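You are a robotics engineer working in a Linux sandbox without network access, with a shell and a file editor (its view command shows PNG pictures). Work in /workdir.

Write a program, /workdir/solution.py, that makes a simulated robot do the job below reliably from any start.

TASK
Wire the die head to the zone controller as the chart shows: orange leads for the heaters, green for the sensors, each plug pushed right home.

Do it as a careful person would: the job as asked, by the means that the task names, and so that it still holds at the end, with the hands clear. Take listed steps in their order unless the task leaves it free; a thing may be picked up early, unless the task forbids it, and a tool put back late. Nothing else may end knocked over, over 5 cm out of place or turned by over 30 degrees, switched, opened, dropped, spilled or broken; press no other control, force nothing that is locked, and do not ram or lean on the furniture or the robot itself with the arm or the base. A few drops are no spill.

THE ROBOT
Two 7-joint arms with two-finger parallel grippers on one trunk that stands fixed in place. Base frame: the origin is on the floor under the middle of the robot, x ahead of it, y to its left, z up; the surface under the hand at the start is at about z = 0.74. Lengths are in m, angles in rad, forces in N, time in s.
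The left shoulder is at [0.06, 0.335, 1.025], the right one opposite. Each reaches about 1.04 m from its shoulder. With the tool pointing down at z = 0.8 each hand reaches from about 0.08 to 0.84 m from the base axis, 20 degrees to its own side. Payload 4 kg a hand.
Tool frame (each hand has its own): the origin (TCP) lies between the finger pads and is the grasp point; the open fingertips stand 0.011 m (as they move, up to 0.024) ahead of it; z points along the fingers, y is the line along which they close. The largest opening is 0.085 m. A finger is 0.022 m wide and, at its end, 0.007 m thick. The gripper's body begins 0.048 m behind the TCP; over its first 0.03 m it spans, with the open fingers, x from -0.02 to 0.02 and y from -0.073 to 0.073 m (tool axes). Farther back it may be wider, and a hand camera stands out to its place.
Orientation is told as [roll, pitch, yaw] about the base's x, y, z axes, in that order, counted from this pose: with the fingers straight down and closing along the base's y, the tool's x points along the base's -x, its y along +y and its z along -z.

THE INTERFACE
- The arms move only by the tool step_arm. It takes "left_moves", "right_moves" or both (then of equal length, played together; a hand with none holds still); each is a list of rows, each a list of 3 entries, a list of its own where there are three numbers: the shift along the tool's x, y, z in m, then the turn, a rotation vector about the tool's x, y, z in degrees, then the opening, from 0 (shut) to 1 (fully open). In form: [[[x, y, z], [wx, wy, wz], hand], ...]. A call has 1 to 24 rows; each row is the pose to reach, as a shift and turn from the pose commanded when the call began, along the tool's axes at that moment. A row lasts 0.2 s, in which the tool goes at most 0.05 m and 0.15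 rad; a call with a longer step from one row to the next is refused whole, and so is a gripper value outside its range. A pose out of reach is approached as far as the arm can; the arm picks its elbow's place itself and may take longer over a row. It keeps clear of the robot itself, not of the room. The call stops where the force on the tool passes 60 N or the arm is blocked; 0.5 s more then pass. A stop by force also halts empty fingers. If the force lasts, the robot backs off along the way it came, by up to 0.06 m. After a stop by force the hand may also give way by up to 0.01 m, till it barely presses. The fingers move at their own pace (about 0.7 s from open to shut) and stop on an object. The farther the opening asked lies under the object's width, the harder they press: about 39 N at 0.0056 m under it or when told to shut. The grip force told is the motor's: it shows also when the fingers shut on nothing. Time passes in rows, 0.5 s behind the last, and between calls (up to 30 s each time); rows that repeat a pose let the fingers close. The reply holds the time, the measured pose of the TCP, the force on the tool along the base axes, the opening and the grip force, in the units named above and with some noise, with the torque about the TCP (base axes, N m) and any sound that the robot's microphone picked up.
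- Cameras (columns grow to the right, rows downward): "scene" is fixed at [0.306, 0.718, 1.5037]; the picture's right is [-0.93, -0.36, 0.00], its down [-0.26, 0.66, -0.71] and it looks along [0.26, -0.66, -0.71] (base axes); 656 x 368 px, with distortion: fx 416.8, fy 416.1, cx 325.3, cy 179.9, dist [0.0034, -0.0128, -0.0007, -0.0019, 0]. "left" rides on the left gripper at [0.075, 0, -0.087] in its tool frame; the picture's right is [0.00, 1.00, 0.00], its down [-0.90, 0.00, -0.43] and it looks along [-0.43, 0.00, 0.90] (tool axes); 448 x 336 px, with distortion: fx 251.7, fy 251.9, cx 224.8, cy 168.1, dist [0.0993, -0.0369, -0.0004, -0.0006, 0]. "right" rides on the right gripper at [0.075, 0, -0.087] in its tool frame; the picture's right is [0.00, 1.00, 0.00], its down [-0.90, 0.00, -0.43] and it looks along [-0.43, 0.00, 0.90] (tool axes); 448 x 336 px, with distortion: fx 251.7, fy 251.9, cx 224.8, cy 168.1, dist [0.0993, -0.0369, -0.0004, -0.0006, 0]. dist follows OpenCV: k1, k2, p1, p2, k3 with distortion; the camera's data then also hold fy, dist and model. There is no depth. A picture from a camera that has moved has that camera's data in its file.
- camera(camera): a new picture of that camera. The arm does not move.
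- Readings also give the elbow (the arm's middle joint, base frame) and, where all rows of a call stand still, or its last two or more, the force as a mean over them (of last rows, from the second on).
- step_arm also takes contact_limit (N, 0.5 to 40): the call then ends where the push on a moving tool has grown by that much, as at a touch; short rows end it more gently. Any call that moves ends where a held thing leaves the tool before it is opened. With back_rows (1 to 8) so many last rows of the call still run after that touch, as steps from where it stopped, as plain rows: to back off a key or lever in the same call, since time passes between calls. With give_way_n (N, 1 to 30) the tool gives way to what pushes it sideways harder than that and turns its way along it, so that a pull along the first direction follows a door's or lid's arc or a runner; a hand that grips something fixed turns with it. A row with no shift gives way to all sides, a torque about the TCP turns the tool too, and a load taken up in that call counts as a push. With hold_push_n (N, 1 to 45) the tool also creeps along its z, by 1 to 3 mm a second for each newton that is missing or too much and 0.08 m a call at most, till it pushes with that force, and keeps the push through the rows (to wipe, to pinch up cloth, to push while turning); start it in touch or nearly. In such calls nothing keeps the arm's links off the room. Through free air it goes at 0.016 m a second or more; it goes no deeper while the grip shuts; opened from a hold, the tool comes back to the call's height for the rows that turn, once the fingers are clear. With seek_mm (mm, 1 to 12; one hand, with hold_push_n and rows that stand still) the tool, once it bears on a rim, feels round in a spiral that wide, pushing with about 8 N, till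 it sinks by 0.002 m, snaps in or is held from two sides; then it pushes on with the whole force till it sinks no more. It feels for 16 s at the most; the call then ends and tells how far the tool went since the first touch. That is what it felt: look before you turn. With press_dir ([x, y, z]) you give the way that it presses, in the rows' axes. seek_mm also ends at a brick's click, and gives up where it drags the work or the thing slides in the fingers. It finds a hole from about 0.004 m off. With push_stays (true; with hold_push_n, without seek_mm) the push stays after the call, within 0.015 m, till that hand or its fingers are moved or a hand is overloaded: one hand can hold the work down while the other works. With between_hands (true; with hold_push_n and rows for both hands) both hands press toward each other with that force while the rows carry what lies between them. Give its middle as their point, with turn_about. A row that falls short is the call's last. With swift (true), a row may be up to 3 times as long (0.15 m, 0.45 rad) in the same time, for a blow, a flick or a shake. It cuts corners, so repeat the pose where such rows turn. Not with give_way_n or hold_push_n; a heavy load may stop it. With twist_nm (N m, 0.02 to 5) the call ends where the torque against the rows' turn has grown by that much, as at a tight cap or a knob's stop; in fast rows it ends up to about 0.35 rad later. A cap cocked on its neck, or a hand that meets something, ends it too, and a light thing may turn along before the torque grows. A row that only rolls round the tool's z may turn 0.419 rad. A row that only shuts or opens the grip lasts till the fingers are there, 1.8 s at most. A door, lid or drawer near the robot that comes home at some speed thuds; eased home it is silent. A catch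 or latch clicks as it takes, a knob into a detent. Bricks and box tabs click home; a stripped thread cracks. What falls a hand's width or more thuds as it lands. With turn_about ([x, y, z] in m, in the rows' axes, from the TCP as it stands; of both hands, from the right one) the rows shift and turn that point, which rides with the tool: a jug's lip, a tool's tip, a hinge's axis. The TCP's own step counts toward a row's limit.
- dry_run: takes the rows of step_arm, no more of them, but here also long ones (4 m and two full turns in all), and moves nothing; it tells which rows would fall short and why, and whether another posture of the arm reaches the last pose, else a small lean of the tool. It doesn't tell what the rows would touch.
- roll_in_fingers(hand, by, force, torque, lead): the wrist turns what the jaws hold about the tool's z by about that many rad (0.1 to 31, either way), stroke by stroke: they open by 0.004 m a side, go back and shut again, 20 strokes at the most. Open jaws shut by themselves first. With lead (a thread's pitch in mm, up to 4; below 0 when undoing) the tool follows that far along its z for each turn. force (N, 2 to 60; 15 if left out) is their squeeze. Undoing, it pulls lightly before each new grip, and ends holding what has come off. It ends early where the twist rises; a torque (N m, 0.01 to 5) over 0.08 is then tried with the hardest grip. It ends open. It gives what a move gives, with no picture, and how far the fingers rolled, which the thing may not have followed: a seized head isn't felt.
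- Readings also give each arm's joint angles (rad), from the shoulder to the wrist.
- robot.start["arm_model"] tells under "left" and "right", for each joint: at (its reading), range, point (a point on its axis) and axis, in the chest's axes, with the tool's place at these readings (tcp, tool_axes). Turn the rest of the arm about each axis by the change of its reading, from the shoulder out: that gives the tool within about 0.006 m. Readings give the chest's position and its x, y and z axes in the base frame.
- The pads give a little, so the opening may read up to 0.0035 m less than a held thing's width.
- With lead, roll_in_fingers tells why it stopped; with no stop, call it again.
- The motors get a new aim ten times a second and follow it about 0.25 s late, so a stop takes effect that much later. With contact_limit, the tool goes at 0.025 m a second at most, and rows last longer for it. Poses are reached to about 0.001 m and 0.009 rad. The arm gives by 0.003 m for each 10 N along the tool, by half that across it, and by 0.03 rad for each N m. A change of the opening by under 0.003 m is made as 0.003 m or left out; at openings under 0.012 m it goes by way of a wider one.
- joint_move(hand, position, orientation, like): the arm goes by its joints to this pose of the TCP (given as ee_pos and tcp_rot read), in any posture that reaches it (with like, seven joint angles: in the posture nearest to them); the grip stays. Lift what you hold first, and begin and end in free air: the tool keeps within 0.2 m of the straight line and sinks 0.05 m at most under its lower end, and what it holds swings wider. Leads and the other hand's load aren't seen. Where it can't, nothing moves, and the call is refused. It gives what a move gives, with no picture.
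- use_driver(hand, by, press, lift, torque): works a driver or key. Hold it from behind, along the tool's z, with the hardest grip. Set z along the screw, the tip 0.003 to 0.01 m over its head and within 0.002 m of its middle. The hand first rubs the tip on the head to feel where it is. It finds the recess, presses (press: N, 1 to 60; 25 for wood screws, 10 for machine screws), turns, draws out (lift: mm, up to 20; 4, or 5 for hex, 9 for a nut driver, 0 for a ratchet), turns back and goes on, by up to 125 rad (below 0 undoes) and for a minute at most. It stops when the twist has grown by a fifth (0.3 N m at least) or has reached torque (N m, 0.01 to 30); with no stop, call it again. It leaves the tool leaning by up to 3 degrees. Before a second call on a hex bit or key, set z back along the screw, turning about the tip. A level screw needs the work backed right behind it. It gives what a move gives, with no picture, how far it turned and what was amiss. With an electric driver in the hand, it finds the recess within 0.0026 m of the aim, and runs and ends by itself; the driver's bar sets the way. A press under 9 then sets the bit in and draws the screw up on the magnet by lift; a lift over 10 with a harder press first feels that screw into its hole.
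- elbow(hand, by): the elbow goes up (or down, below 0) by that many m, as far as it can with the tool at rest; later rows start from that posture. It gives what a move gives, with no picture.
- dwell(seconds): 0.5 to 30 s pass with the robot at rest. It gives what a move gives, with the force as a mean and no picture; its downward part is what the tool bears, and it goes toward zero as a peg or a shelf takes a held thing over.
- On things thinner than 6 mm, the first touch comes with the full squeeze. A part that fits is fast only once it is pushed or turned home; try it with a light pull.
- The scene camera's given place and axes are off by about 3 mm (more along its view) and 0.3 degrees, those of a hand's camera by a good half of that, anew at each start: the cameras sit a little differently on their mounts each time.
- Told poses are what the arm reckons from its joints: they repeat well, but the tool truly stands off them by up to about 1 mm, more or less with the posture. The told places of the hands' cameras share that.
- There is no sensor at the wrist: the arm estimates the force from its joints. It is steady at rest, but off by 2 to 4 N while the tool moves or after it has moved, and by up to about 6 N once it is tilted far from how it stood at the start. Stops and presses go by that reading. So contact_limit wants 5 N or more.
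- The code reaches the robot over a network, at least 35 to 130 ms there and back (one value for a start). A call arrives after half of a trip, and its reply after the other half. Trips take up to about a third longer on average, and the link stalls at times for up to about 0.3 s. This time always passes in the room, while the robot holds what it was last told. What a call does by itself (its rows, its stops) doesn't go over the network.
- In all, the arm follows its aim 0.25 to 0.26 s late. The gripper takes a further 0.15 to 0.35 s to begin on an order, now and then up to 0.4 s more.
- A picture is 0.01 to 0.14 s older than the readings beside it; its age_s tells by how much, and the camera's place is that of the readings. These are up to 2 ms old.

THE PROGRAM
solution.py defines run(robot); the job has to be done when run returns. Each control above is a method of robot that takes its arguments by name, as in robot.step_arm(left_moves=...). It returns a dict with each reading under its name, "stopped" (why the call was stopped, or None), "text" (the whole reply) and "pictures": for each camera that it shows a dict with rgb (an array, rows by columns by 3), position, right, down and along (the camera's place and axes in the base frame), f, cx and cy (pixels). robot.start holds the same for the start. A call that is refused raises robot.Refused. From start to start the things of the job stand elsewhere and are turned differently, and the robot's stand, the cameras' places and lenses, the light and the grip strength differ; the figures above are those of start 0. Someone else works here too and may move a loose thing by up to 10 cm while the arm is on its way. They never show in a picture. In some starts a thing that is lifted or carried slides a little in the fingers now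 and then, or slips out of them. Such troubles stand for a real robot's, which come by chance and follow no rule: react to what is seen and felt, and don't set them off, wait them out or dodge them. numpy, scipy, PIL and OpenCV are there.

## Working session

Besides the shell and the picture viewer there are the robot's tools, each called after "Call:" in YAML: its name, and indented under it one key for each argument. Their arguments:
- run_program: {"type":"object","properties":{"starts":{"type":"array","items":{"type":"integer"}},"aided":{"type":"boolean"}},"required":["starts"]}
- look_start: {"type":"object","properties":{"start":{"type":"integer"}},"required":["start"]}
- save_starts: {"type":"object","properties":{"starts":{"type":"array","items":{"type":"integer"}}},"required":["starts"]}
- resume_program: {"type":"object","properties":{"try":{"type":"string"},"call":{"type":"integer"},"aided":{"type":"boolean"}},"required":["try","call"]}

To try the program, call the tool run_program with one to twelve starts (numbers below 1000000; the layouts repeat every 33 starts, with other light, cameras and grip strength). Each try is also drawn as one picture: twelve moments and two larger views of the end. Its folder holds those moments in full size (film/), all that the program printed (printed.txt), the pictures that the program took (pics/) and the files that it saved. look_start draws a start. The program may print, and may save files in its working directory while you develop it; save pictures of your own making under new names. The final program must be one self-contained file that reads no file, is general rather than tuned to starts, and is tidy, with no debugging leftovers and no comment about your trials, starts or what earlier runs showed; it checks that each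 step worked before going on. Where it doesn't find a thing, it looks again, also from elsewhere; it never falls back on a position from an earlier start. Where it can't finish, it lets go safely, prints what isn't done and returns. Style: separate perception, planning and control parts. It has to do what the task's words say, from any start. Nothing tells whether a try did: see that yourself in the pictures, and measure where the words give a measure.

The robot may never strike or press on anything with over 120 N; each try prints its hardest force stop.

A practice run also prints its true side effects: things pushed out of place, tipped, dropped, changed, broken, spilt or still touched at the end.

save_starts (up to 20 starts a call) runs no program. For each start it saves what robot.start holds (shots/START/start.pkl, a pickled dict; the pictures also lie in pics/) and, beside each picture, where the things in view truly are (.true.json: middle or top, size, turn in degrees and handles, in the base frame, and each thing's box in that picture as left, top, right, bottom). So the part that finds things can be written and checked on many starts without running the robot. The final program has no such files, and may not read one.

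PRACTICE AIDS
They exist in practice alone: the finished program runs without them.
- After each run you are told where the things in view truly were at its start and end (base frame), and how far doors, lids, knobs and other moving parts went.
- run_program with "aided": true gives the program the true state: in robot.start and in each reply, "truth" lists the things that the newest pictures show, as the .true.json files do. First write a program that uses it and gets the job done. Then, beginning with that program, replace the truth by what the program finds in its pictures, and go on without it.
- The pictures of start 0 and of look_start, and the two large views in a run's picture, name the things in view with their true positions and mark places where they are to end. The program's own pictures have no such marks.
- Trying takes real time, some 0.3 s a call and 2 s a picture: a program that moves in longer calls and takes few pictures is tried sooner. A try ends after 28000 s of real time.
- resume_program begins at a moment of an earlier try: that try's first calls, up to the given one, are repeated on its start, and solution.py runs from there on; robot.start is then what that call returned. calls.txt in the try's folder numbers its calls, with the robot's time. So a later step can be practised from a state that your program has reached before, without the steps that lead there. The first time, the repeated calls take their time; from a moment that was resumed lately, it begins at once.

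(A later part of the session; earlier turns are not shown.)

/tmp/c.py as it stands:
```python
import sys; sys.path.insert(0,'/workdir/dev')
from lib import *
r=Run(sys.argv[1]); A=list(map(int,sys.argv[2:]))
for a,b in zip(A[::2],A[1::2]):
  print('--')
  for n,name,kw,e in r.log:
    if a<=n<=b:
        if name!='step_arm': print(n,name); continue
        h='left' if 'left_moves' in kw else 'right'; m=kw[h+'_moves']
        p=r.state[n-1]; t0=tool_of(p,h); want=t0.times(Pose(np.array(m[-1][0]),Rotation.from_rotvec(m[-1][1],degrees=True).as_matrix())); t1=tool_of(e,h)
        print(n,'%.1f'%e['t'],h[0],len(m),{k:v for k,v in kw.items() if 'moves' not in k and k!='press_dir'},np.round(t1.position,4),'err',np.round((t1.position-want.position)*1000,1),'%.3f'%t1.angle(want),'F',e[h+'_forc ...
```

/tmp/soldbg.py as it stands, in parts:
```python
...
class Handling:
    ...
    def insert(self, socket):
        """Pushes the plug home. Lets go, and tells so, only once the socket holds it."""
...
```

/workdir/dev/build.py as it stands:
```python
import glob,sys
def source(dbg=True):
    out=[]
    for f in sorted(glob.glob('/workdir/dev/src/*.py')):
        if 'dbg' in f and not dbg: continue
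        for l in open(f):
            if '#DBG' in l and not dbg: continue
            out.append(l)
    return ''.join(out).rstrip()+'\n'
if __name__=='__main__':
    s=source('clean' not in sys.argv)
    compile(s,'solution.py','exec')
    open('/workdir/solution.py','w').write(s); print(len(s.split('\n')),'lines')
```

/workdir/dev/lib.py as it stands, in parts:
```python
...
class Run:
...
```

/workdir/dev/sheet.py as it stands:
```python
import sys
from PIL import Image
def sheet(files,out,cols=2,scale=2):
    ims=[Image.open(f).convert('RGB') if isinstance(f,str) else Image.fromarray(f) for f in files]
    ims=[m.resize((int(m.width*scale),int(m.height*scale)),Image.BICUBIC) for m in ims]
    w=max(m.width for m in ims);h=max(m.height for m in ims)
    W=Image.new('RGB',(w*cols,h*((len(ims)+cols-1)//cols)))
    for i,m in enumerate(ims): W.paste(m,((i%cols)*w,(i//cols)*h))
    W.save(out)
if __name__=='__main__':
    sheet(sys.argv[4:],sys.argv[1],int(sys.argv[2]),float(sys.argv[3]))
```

View /workdir/v/a.png

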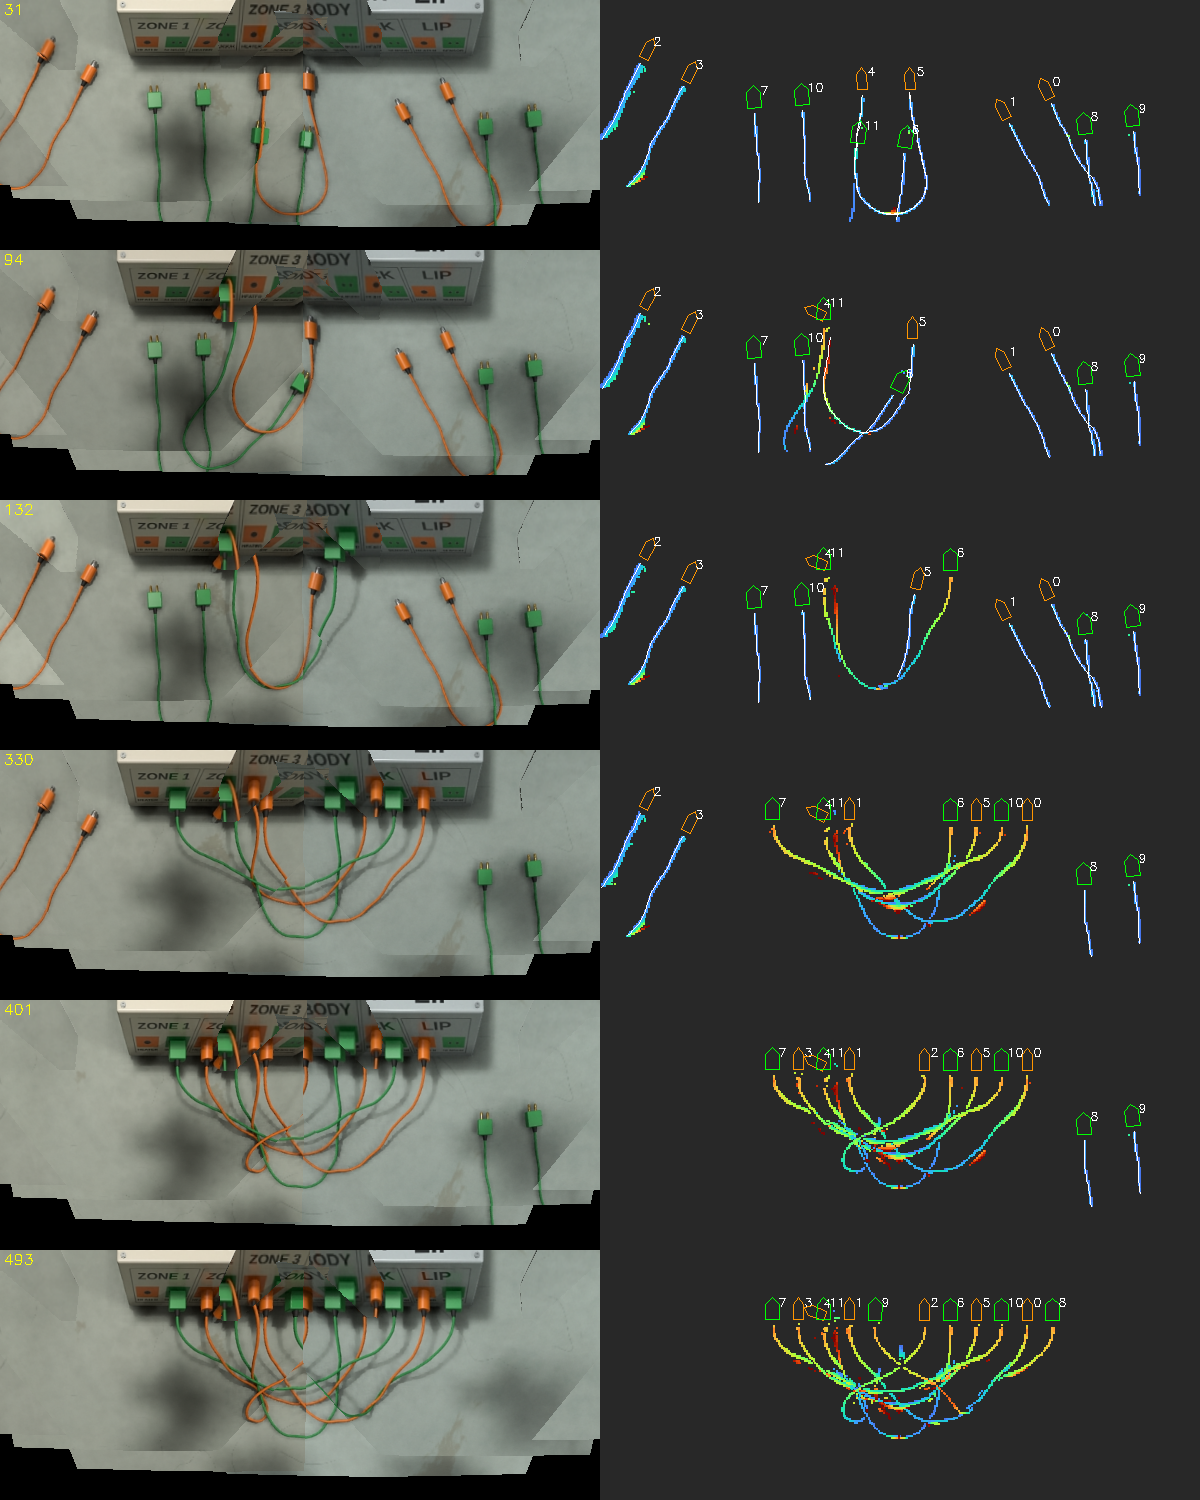

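```bash
cd /workdir; python3 /tmp/mos.py 012_start7 75,97,200,222,367,436
```

```text
(no output)
```

View /workdir/v/a.png

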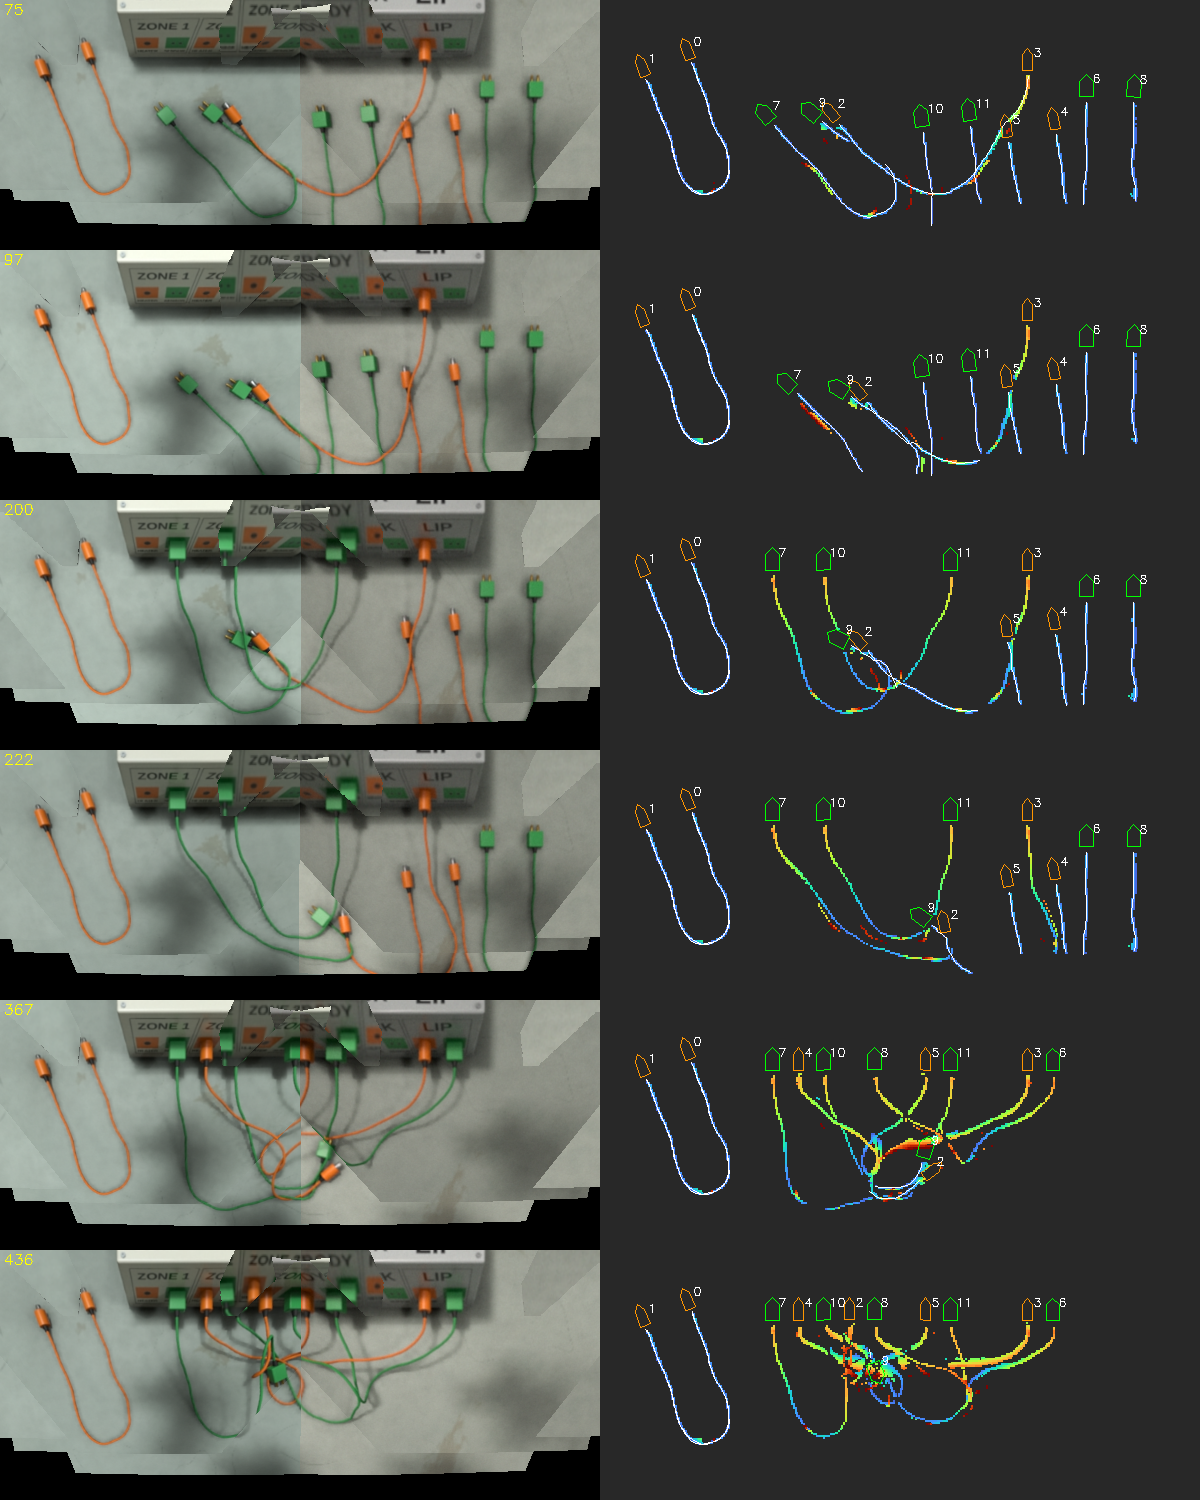

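```bash
cd /workdir; python3 /tmp/c.py 012_start7 30 33 | cut -c1-260; grep "#3[0-3]\]" runs/012_start7/dbg.txt | grep -v pair | cut -c1-250; python3 - <<'EOF'
import sys; sys.path.insert(0,'/workdir/dev')
from lib import *
R=Run('012_start7'); print([c for c in R.cams if c<100]); print(R.reply[32]['text'][-700:])
EOF
python3 /tmp/z.py 012_start7 23:-0.29,0.13:0.09 26:-0.29,0.13:0.09 29:-0.29,0.13:0.09 68:-0.16,0.08:0.07 71:-0.16,0.08:0.07 69:-0.16,0.08:0.07
```

```text
--
30 camera
31 dry_run
32 70.9 r 16 {} [0.5085 0.1674 0.8501] err [ 0.4 -1.3 -3.8] 0.007 F [-1.4, -1.8, -0.5] w 0.0324   
33 73.3 r 9 {} [ 0.4718 -0.0903  1.0348] err [0.3 0.2 0.2] 0.003 F [-1.8, -0.5, 0.6] w 0.0324   
[65 #30] == plug 2 heater [-0.129  0.115] -8 -> 4 right lean 12 entry [0. 0.]  risk 0.00 cost 0.65
[71 #32] FAILED
[2, 3, 5, 6, 8, 9, 11, 12, 14, 15, 18, 23, 24, 26, 27, 29, 30, 35, 36, 38, 39, 41, 42, 45, 51, 54, 68, 69, 71, 72, 74, 75, 90, 91, 93, 94, 96, 97]
, -0.002]
left_force: [-0.4, 0.2, 0.3]
left_wrist_torque: [0.03, -0.02, 0.14]
left_width: 0.0852
left_finger_force: 0.0
left_joint angles: [-1.121, 0.361, -1.035, 1.618, -2.834, -1.138, 0.047]
left_elbow: [0.115, 0.4629, 1.4199]
right_ee_pos: [0.5085, 0.1674, 0.8501]
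right_tcp_rot: [-0.007, -0.209, -0.138]
right_force: [-1.4, -1.8, -0.5]
right_wrist_torque: [0.18, -0.27, 0.06]
right_width: 0.0324
right_finger_force: 0.1
right_joint angles: [0.682, 1.044, -0.634, 0.963, -2.361, -1.25, -1.419]
right_elbow: [0.3449, -0.1071, 1.24]
right joints allow a turn about the tool's z of: [1.92, -4.538]
chest position: [0.0, -0.0001, 1.0248]
chest axes: [[1.0, 0.0, 0.0], [0.0, 1.0, 0.0], [0.0, 0.0, 1.0]]
```

View /workdir/v/a.png

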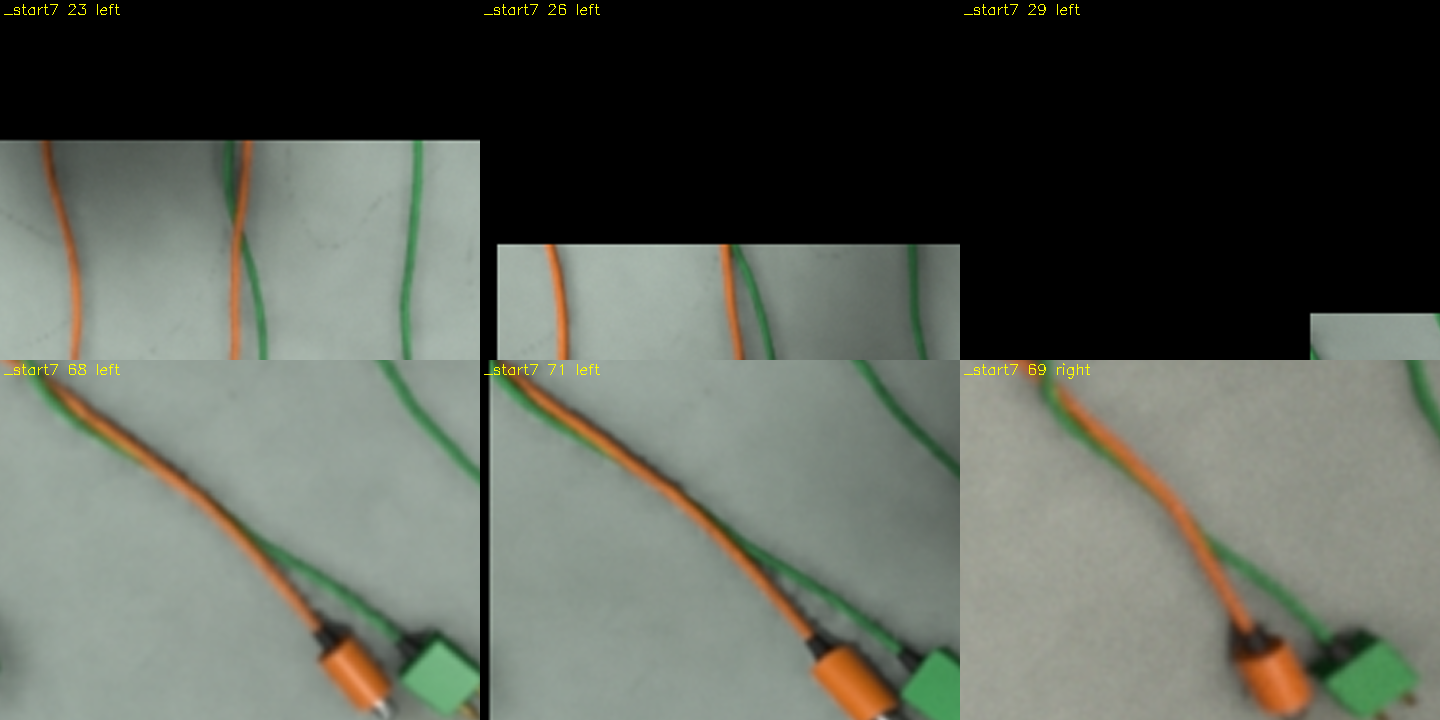

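```bash
cd /workdir; cp -r dev/src dev/src_012; wc -l dev/src/*.py; cat dev/src/00_head.py dev/src/01_dbg.py dev/src/10_view.py
```

```text
  196 dev/src/00_head.py
   43 dev/src/01_dbg.py
   75 dev/src/10_view.py
  122 dev/src/20_panels.py
   68 dev/src/25_chart.py
  264 dev/src/30_plugs.py
   52 dev/src/40_cords.py
  142 dev/src/50_bench.py
  327 dev/src/60_plan.py
  148 dev/src/70_arms.py
  238 dev/src/75_handle.py
  169 dev/src/80_job.py
 1844 total
"""Wires the die head to the zone controller as the chart shows.

Perception finds the socket panels, reads the chart and the labels, and finds the plugs and their cords.
Planning picks the next plug, its socket and a hand with room to grasp it.
Control carries the plug over, pushes it home and checks that it is fast.
Lengths are in m, angles in rad and forces in N; places are in the base frame unless noted.
"""
import functools
import itertools
from dataclasses import dataclass, field, replace

import cv2
import numpy as np
from scipy import ndimage
from scipy.optimize import least_squares, linear_sum_assignment, minimize
from scipy.spatial import cKDTree
from scipy.spatial.transform import Rotation

# ----------------------------------------------------------------------------------------------------------------------
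# Dimensions of the parts, and geometry
# ----------------------------------------------------------------------------------------------------------------------

HANDS = ("left", "right")
SIDE = {"left": 1.0, "right": -1.0}
SHOULDER = {hand: np.array([0.06, SIDE[hand] * 0.335, 1.025]) for hand in HANDS}
UP = np.array([0.0, 0.0, 1.0])
TOOL_DOWN = np.diag([-1.0, 1.0, -1.0])
CAMERA_ON_TOOL = np.array([0.075, 0.0, -0.087])

ROUGH_TABLE_Z = 0.74
SOCKET_HEIGHT = 0.0503
SOCKET_PITCH = 0.046
SOCKET_COUNT = 6
BOX_SIZE = np.array([0.125, 0.30, 0.12])
CORD_WIDTH = 0.004
CORD_LENGTH = 0.53
FULL_OPENING = 0.085


@dataclass(frozen=True, eq=False)
class Kind:
    """A kind of lead. Its plug's frame lies in the middle of the body, with x toward the pins."""
    name: str
    warmth_sign: float
    is_round: bool
    half_width: float
    half_height: float
    pins: tuple
    pin_radius: float
    half_length: float = 0.0138
    pin_length: float = 0.0122
    tail_length: float = 0.0243

    @property
    def other(self):
        return SENSOR if self is HEATER else HEATER


HEATER = Kind("heater", 1.0, True, 0.009, 0.009, (0.0,), 0.0043)
SENSOR = Kind("sensor", -1.0, False, 0.0125, 0.007, (-0.0055, 0.0055), 0.002)
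KINDS = (HEATER, SENSOR)


def heading(yaw):
    return np.array([np.cos(yaw), np.sin(yaw), 0.0])


def wrapped(angle):
    return (angle + np.pi) % (2 * np.pi) - np.pi


def turned(yaw=0.0, pitch=0.0, roll=0.0):
    """Axes rolled about x, then pitched (x rising), then turned about the vertical."""
    return Rotation.from_euler("xyz", [roll, -pitch, yaw]).as_matrix()


def tool_axes(yaw=0.0, lean=0.0):
    """Tool axes with the fingers down, leaning toward the heading `yaw`."""
    return turned(yaw, lean) @ TOOL_DOWN


@dataclass
class Pose:
    position: np.ndarray
    axes: np.ndarray

    def to_base(self, points):
        return np.asarray(points) @ self.axes.T + self.position

    def to_local(self, points):
        return (np.asarray(points) - self.position) @ self.axes

    def shifted(self, shift):
        return Pose(self.position + shift, self.axes)

    def backed(self, distance):
        """A tool's pose, drawn back along its fingers."""
        return self.shifted(-distance * self.axes[:, 2])

    def times(self, other):
        return Pose(self.to_base(other.position), self.axes @ other.axes)

    def inverse(self):
        return Pose(-self.position @ self.axes, self.axes.T)

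    def toward(self, other, share):
        turn = Rotation.from_matrix(self.axes.T @ other.axes).as_rotvec()
        return Pose(self.position + share * (other.position - self.position),
                    self.axes @ Rotation.from_rotvec(share * turn).as_matrix())

    def distance(self, other):
        return float(np.linalg.norm(self.position - other.position))

    def angle(self, other):
        return float(Rotation.from_matrix(self.axes.T @ other.axes).magnitude())

    @property
    def yaw(self):
        return float(np.arctan2(self.axes[1, 0], self.axes[0, 0]))

    @property
    def pitch(self):
        return float(np.arcsin(np.clip(self.axes[2, 0], -1.0, 1.0)))


def camera_at(place, lean):
    """The tool pose that puts the hand's camera at this place."""
    axes = tool_axes(lean=lean)
    return Pose(np.array(place) - axes @ CAMERA_ON_TOOL, axes)


def fingertip_depth(opening):
    """How far the fingertips stand ahead of the TCP; they swing on links 0.057 long."""
    return np.sqrt(0.057 ** 2 - (opening / 2 - 0.0058) ** 2) - 0.0326


def gripper_blocks(opening):
    """The gripper as blocks in the tool frame: three for a finger, then the body with the camera.

    Each block runs between two rectangles (z, x from, x to, y from, y to) and has its mirror image at -y.
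    """
    tip, inner = fingertip_depth(opening), opening / 2
    finger = [(tip, -0.011, 0.011, inner, inner + 0.008), (tip - 0.036, -0.0115, 0.0115, inner, inner + 0.014),
              (tip - 0.046, -0.0175, 0.0175, inner - 0.002, inner + 0.032),
              (-0.062, -0.02, 0.02, 0.45 * inner, 0.065 + 0.2 * inner), (-0.1, -0.02, 0.02, 0.0, 0.06)]
    return np.array([*zip(finger, finger[1:]),
                     ((-0.048, -0.018, 0.018, 0.0, 0.02), (-0.1, -0.02, 0.02, 0.0, 0.04)),
                     ((-0.1, -0.04, 0.04, 0.0, 0.042), (-0.25, -0.04, 0.04, 0.0, 0.042)),
                     ((-0.082, -0.056, -0.03, 0.0, 0.02), (-0.12, -0.056, -0.03, 0.0, 0.02)),
                     ((-0.084, 0.065, 0.098, 0.0, 0.017), (-0.12, 0.04, 0.098, 0.0, 0.017)),
                     ((-0.135, 0.04, 0.082, 0.0, 0.05), (-0.172, 0.04, 0.082, 0.0, 0.05))])


def gripper_gap(tool, opening, points):
    """About how near the points come to the gripper and to the space between its fingers; below 0 if inside."""
    local = tool.to_local(points)
    x, y, z = local[np.all(np.abs(local - (0.0, 0.0, -0.1)) < (0.13, 0.11, 0.17), axis=1)].T
    gap = 0.03
    for front, back in gripper_blocks(opening):
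        share = np.clip((z - front[0]) / (back[0] - front[0]), 0.0, 1.0)
        _, x_from, x_to, _, y_to = front[:, None] + share * (back - front)[:, None]
        beyond = np.max([z - front[0], back[0] - z, x_from - x, x - x_to, np.abs(y) - y_to], axis=0)
        gap = beyond.min(initial=gap)
    return gap


def round_part(*ends):
    """The corners of a round part that runs along x between these (x, radius)."""
    angles = np.linspace(0, 2 * np.pi, 12, endpoint=False)
    return np.array([(x, radius * np.cos(angle), radius * np.sin(angle)) for x, radius in ends for angle in angles])


@functools.cache
def plug_body(kind):
    """The corners of a plug's body, in the plug's frame."""
    corners = round_part((-1, 1), (1, 1)) if kind.is_round else np.array(list(itertools.product((-1, 1), repeat=3)))
    return corners * (kind.half_length, kind.half_width, kind.half_height)


def lowest_point(kind, pose):
    """The height of a plug's lowest point, on its body or at the tips of its pins."""
    tips = round_part((kind.half_length + kind.pin_length, kind.pin_radius))
    return pose.to_base(np.r_[plug_body(kind), tips])[:, 2].min()


@functools.cache
def plug_tail(kind):
    """The corners of the black boot behind a plug's body, and those of the first bit of cord."""
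    return (round_part((-kind.half_length, 0.0039), (-kind.tail_length, 0.0027)),
            round_part((-kind.tail_length, CORD_WIDTH / 2), (-kind.tail_length - 0.006, CORD_WIDTH / 2)))


class Trouble(Exception):
    """Something that the job needs can't be found or done."""


import pickle, time, os, traceback
np.set_printoptions(precision=4, suppress=True, linewidth=220)
VERBOSE = True
TEST_PUSH = ()
DBG = {"file": None, "log": [], "t": 0.0, "n": 0, "truth": [], "notes": []}
def debug(*a):
    if DBG["file"] == "off": return
    print("[%.0f #%d]" % (DBG["t"], DBG["n"]), *[round(float(x), 4) if isinstance(x, (float, np.floating)) else x for x in a], file=DBG["file"], flush=True)
def note(tag, data):
    DBG["notes"].append((DBG["n"], tag, pickle.dumps(plain(data))))
def plain(x):
    if isinstance(x, Pose): return ("pose", x.position, x.axes)
    if isinstance(x, Kind): return x.name
    if isinstance(x, (list, tuple)): return [plain(y) for y in x]
    if isinstance(x, dict): return {k: plain(y) for k, y in x.items()}
    return x
class Spy:
    def __init__(s, robot):
        s.robot, s.start, s.Refused = robot, robot.start, robot.Refused
        DBG["file"] = open("dbg.txt", "w")
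    def __getattr__(s, name):
        def call(**kw):
            r = getattr(s.robot, name)(**kw)
            DBG["n"] += 1
            DBG["t"] = r.get("t", DBG["t"])
            if name == "camera": DBG["truth"] = r.get("truth", [])
            e = {k: v for k, v in r.items() if k not in ("pictures", "truth")}
            if name == "camera": e["truth"] = r.get("truth", []); e["pictures"] = {c: {k: v for k, v in p.items() if k != "rgb"} for c, p in r["pictures"].items()}
            DBG["log"].append((DBG["n"], name, kw, e))
            if r.get("stopped") or r.get("heard"): debug("  ~", name, r.get("stopped"), r.get("heard"))
            return r
        return call
def dump():
    pickle.dump({"log": DBG["log"], "notes": DBG["notes"]}, open("log.pkl", "wb"))
def truth_of(kind, place):
    T = [t for t in DBG["truth"] if t["name"].endswith(kind.name + " plug")]
    return min(T, key=lambda t: np.linalg.norm(np.array(t["centre"]) - place)) if T else None
def versus(kind, pose):
    t = truth_of(kind, pose.position)
    if t is None: return ""
    return "truth-est %s yaw %.0f tilt %s" % (np.round(pose.to_local(t["centre"]) * 1000, 1), np.degrees(wrapped(np.radians(t["yaw"] + 90) - pose.yaw)), t.get("tilt"))


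# ----------------------------------------------------------------------------------------------------------------------
# Perception: pictures
# ----------------------------------------------------------------------------------------------------------------------

class View:
    """A hand camera's picture. `warmth` is about 1 on orange, -1 on green and 0 on grey."""

    def __init__(self, picture, hand, tool, opening, mount_error):
        self.hand, self.tool = hand, tool
        self.rgb = np.asarray(picture["rgb"], np.float32)
        u, _, v = np.linalg.svd(np.array([picture["right"], picture["down"], picture["along"]], float).T)
        self.told = Pose(np.array(picture["position"], float), u @ v)
        self.focal = np.array([picture["f"], picture.get("fy", picture["f"])])
        self.centre = np.array([picture["cx"], picture["cy"]])
        self.distortion = np.array(picture.get("dist", np.zeros(5)), float)
        self.correct(mount_error)
        self.grey = self.rgb.mean(axis=2)
        smooth = cv2.GaussianBlur(self.rgb, (0, 0), 0.6) + 6.0
        ratio = np.log(smooth[..., 0] / smooth[..., 1])
        self.warmth = (ratio - np.median(ratio[self.grey > np.median(self.grey)])) / 0.6
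        self.tinged = {kind: cv2.dilate(colour_share(self.warmth, kind), np.ones((3, 3))) for kind in KINDS}
        self.clear = np.ones(self.grey.shape, np.float32)
        for block, side in itertools.product(gripper_blocks(opening)[:3], (-1, 1)):
            self.cover(tool.to_base([(x, side * y, z) for z, *span in block for x in span[:2] for y in span[2:]]))

    def cover(self, corners):
        """Marks what lies behind this convex body as hidden."""
        outline = cv2.convexHull(np.round(self.project(corners) * 8).astype(np.int32))
        cv2.fillConvexPoly(self.clear, outline, 0.0, shift=3)

    def correct(self, mount_error):
        self.pose = self.told.times(Pose(mount_error[:3], Rotation.from_rotvec(mount_error[3:]).as_matrix()))

    def project(self, points):
        local = self.pose.to_local(points)
        depth = np.maximum(local[..., 2], 1e-4)
        x, y = np.clip(local[..., 0] / depth, -1.4, 1.4), np.clip(local[..., 1] / depth, -1.2, 1.2)
        k1, k2, p1, p2, k3 = self.distortion
        r2 = x * x + y * y
        gain = 1 + r2 * (k1 + r2 * (k2 + r2 * k3))
        bent = np.stack([x * gain + 2 * p1 * x * y + p2 * (r2 + 2 * x * x),
                         y * gain + p1 * (r2 + 2 * y * y) + 2 * p2 * x * y], axis=-1)
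        return bent * self.focal + self.centre

    def rays(self, pixels):
        normal = (np.reshape(pixels, (-1, 1, 2)) - self.centre) / self.focal
        plain = cv2.undistortPoints(normal, np.eye(3), self.distortion).reshape(-1, 2)
        return np.c_[plain, np.ones(len(plain))] @ self.pose.axes.T

    def sees(self, points):
        return self.sample(self.clear, points) > 0.99

    def sample(self, channel, points):
        return sample_at(channel, self.project(points))


def sample_at(channel, pixels):
    return ndimage.map_coordinates(channel, pixels.reshape(-1, 2).T[::-1], order=1).reshape(pixels.shape[:-1])


def plane_grid(origin, across, down, columns, rows):
    """Points origin + column * across + row * down, as an image of places."""
    return origin + np.asarray(columns)[None, :, None] * across + np.asarray(rows)[:, None, None] * down


def colour_share(warmth, kind):
    """How surely a pixel has the colour of this kind of lead, from 0 to 1."""
    return np.clip((kind.warmth_sign * warmth - 0.15) / 0.4, 0.0, 1.0)


def peak_offset(before, at, after):
    bend = before - 2 * at + after
    return 0.5 * (before - after) / bend if bend < 0 else 0.0
```

```bash
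cd /workdir; cat dev/src/40_cords.py dev/src/50_bench.py
```

```text
# ----------------------------------------------------------------------------------------------------------------------
# Perception: cords
# ----------------------------------------------------------------------------------------------------------------------

def find_cords(views, origin):
    """For each kind, the points above the table that have its colour in all views. `origin` lies on the table."""
    ticks = np.arange(-0.36, 0.1, 0.003), np.arange(-0.6, 0.6, 0.003), np.arange(0.002, 0.085, 0.003)
    cells = np.indices([len(tick) for tick in ticks]).reshape(3, -1).T
    points = origin.to_base(np.stack([tick[index] for tick, index in zip(ticks, cells.T)], axis=1))
    for view in views:
        empty = view.sample((view.clear > 0.5) * (1.0 - np.maximum(*view.tinged.values())), points) > 0.85
        cells, points = cells[~empty], points[~empty]
    pixels = [view.project(points) for view in views]
    seen = np.array([sample_at(view.clear, at) > 0.99 for view, at in zip(views, pixels)])
    cords = {}
    for kind in KINDS:
        colour = seen * np.array([sample_at(cv2.GaussianBlur(colour_share(view.warmth, kind), (0, 0), 1.0), at)
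                                  for view, at in zip(views, pixels)])
        enough = (colour > 0.2).sum(axis=0) >= np.clip(seen.sum(axis=0), 2, 3)
        strength = np.zeros([len(tick) for tick in ticks], np.float32)
        strength[tuple(cells.T)] = enough * colour.sum(axis=0) / np.maximum(seen.sum(axis=0), 1)
        strongest = ndimage.maximum_filter(strength, (3, 3, 7))
        cords[kind] = points[enough & (strength[tuple(cells.T)] > 0.85 * strongest[tuple(cells.T)])]
    return cords


def trace_cord(points, kind, pose, step=0.008):
    """The line of points that a cord follows from the boot of the plug at this pose, as far as it is seen."""
    line, direction, gaps = [pose.to_base([-kind.tail_length, 0.0, 0.0])], -pose.axes[:, 0], 0
    while gaps < 4 and len(line) * step < CORD_LENGTH:
        ahead = line[-1] + step * direction
        distances = np.linalg.norm((points - ahead) * (1.0, 1.0, 0.6), axis=1)
        near = distances < 0.006 + 0.002 * gaps
        gaps = 0 if near.any() else gaps + 1
        if near.any():
            offset = np.average(points[near] - ahead, axis=0, weights=np.exp(-(distances[near] / 0.005) ** 2))
            offset -= (offset @ direction) * direction
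            ahead, direction = ahead + offset, direction + 0.5 * offset / step
            direction /= np.linalg.norm(direction)
        line.append(ahead)
    return np.array(line[:len(line) - gaps])


def pairing_doubt(first, second):
    """Near 0 where two plugs lie side by side and their cords run into each other; up to 3 where nothing fits."""
    along, across, _ = np.abs(first.pose.to_local(second.pose.position))
    apart = along / 0.05 + across / 0.3 + first.pose.angle(second.pose) / 0.5
    loose_ends = [np.linalg.norm(other.cord - plug.cord[-1], axis=1).min()
                  for plug, other in ((first, second), (second, first))]
    return min(apart, 1.5) + min(sum(loose_ends) / 0.15, 1.5)


# ----------------------------------------------------------------------------------------------------------------------
# Perception: what is known of the bench
# ----------------------------------------------------------------------------------------------------------------------

@dataclass(eq=False)
class Socket:
    """`partner` is the socket that the chart joins it to."""
    kind: Kind
    pose: Pose
    name: str
    partner: "Socket" = None
    plug: "Plug" = None
    extra_pushes: int = 0
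    is_checked: bool = False

    def plug_pose(self, way_out=0.0):
        """Where its plug is, when that much short of being home."""
        return self.pose.shifted((0.0015 - self.kind.half_length - way_out) * self.pose.axes[:, 0])

    def way_out(self, pose):
        return -self.plug_pose().to_local(pose.position)[0]


@dataclass(eq=False)
class Plug:
    """`partner` is the plug at the other end of its lead, and `cord` the line that its cord is seen to follow."""
    kind: Kind
    pose: Pose
    partner: "Plug" = None
    socket: Socket = None
    cord: np.ndarray = None
    is_seen: bool = True
    failed_grips: list = field(default_factory=list)
    times_shifted: int = 0

    def surface(self):
        kind = self.kind
        body = np.array(list(itertools.product(np.linspace(-1, 1, 5), (-1, 0, 1), (-1, 1))))
        ends = [[-kind.tail_length, 0.0, 0.003], [kind.half_length + kind.pin_length, 0.0, 0.0]]
        return self.pose.to_base(np.r_[body * (kind.half_length, kind.half_width, kind.half_height), ends])


class Bench:
    """The sockets, the plugs and the cords. `middle` lies between the panels, level with the sockets."""

    def __init__(self, panels, chart):
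        self.panels = panels
        self.middle = panels[0].pose.toward(panels[1].pose, 0.5)
        self.table_z = self.middle.position[2] - SOCKET_HEIGHT
        self.box_points = np.concatenate([panel.surface() for panel in panels])
        self.sockets = [Socket(socket_kind(index), panel.socket(index),
                               f"{socket_kind(index).name} socket {index // 2 + 1} of the {name}")
                        for panel, name in zip(panels, ("controller", "die head")) for index in range(SOCKET_COUNT)]
        for (zone, part), offset in itertools.product(chart, (0, 1)):
            first, second = self.sockets[2 * zone + offset], self.sockets[SOCKET_COUNT + 2 * part + offset]
            first.partner, second.partner = second, first
        self.plugs = []
        self.cords = dict.fromkeys(KINDS, np.zeros((0, 3)))

    def loose_plugs(self, kind=None):
        return [plug for plug in self.plugs if not plug.socket and kind in (None, plug.kind)]

    def across(self, pose):
        """How far something lies to the left of the middle."""
        return self.middle.to_local(pose.position)[1]

    def hide_fixtures(self, view):
        for panel in self.panels:
            view.cover(panel.corners())
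        for plug in self.plugs:
            if plug.socket:
                view.cover(plug.pose.to_base(1.3 * plug_body(plug.kind)))

    def check_sockets(self, views):
        """Takes a plug for loose again where the views show its socket empty."""
        for socket in self.sockets:
            if socket.plug:
                back = socket.plug_pose().to_base([[-0.01, y, socket.kind.half_height] for y in (-0.005, 0.0, 0.005)])
                shares = [colour_share(view.sample(view.warmth, back), socket.kind).max()
                          for view in views if view.sees(back).all()]
                if shares and np.median(shares) < 0.3:
                    debug("EMPTY", socket.name, shares)  #DBG
                    socket.plug.socket, socket.plug, socket.extra_pushes = None, None, 0

    def track_plugs(self, views):
        """Matches the plugs that lie in these views to the known ones. Tells whether all of them are found."""
        sightings = find_loose_plugs(views, self.table_z, self.loose_plugs(),
                                     lambda kind, place: -0.45 < self.middle.to_local(place)[0] < 0.2)
        for kind in KINDS:
            loose, seen = self.loose_plugs(kind), [sighting for sighting in sightings if sighting.kind is kind]
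            costs = np.full((len(loose), len(seen) + len(loose)), 1.25)
            for (row, plug), (column, sighting) in itertools.product(enumerate(loose), enumerate(seen)):
                costs[row, column] = np.sqrt(plug.pose.distance(sighting.pose)) + 2.5 * sighting.misfit
            rows, columns = linear_sum_assignment(costs)
            for row, column in zip(rows, columns):
                loose[row].is_seen = column < len(seen)
                if loose[row].is_seen:
                    if loose[row].pose.distance(seen[column].pose) > 0.01 or seen[column].misfit > 0.25: debug("moved", self.plugs.index(loose[row]), self.middle.to_local(loose[row].pose.position)[:2], self.middle.to_local(seen[column].pose.position)[:2], round(np.degrees(seen[column].pose.yaw)), seen[column].misfit, "EDGE" * int(is_on_edge(seen[column].pose)), "UP %.0f %.0f" % ((seen[column].pose.position[2] - self.table_z - kind.half_height) * 1000, np.degrees(seen[column].pose.pitch)) if seen[column].pose.pitch else "")  #DBG
                    loose[row].pose = seen[column].pose
            new = [sighting for column, sighting in enumerate(seen) if column not in columns and sighting.misfit < 0.3]
            missing = SOCKET_COUNT - sum(plug.kind is kind for plug in self.plugs)
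            self.plugs += [Plug(kind, sighting.pose) for sighting in sorted(new, key=lambda new: new.misfit)[:missing]]
        return len(self.plugs) == len(self.sockets) and all(plug.is_seen for plug in self.loose_plugs())

    def track_cords(self, views):
        for view, plug in itertools.product(views, self.loose_plugs()):
            view.cover(plug.pose.to_base(1.25 * plug_body(plug.kind)))
        self.cords = find_cords(views, self.middle.shifted(-SOCKET_HEIGHT * UP))
        for plug in self.loose_plugs():
            plug.cord = trace_cord(self.cords[plug.kind], plug.kind, plug.pose)

    def pair_plugs(self):
        """Finds out which plugs share a lead."""
        for kind in KINDS:
            all_known = sum(plug.kind is kind for plug in self.plugs) == SOCKET_COUNT
            single = [plug for plug in self.loose_plugs(kind) if not plug.partner]
            doubts = {pair: pairing_doubt(*pair) for pair in itertools.permutations(single, 2)}
            pairings = [list(zip(order[::2], order[1::2])) for order in itertools.permutations(single)]
            for first, second in min(pairings, key=lambda pairs: sum(doubts[pair] for pair in pairs)):
                debug("pair", self.plugs.index(first), self.plugs.index(second), round(self.across(first.pose), 3), round(self.across(second.pose), 3), doubts[first, second], len(first.cord), len(second.cord))  #DBG
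                if all_known or doubts[first, second] < 1.2:
                    first.partner, second.partner = second, first


def seated_way_out(view, socket):
    """How far a plug stands out of its socket in a view from above; None where no plug is seen there."""
    view.cover(socket_plate(socket.pose))
    patch = PlugPatch(view, socket.kind, socket.plug_pose().position)
    guess = min(np.arange(-0.002, 0.014, 0.002), key=lambda out: patch.outline_misfit(socket.plug_pose(out)))
    pose = fit_plug([patch], socket.plug_pose(guess), x=0.003)
    if abs(socket.way_out(pose)) > 0.0015 or patch.outline_misfit(pose) > 0.15: debug("inspect", socket.name, (socket.way_out(pose) * 1000).round(1), patch.outline_misfit(pose), patch.share_in_view(pose), versus(socket.kind, socket.plug_pose()))  #DBG
    is_seen = patch.outline_misfit(pose) < 0.35 and patch.share_in_view(pose) > 0.3
    return socket.way_out(pose) if is_seen else None


def seated_ways_out(view, sockets):
    """The same for all of a panel's sockets, less the small error of the view that they have in common."""
    ways = [seated_way_out(view, socket) for socket in sockets]
    common = np.clip(np.median([way or 0.0 for way in ways]), -0.0005, 0.0008)
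    return [None if way is None else way - common for way in ways]
```

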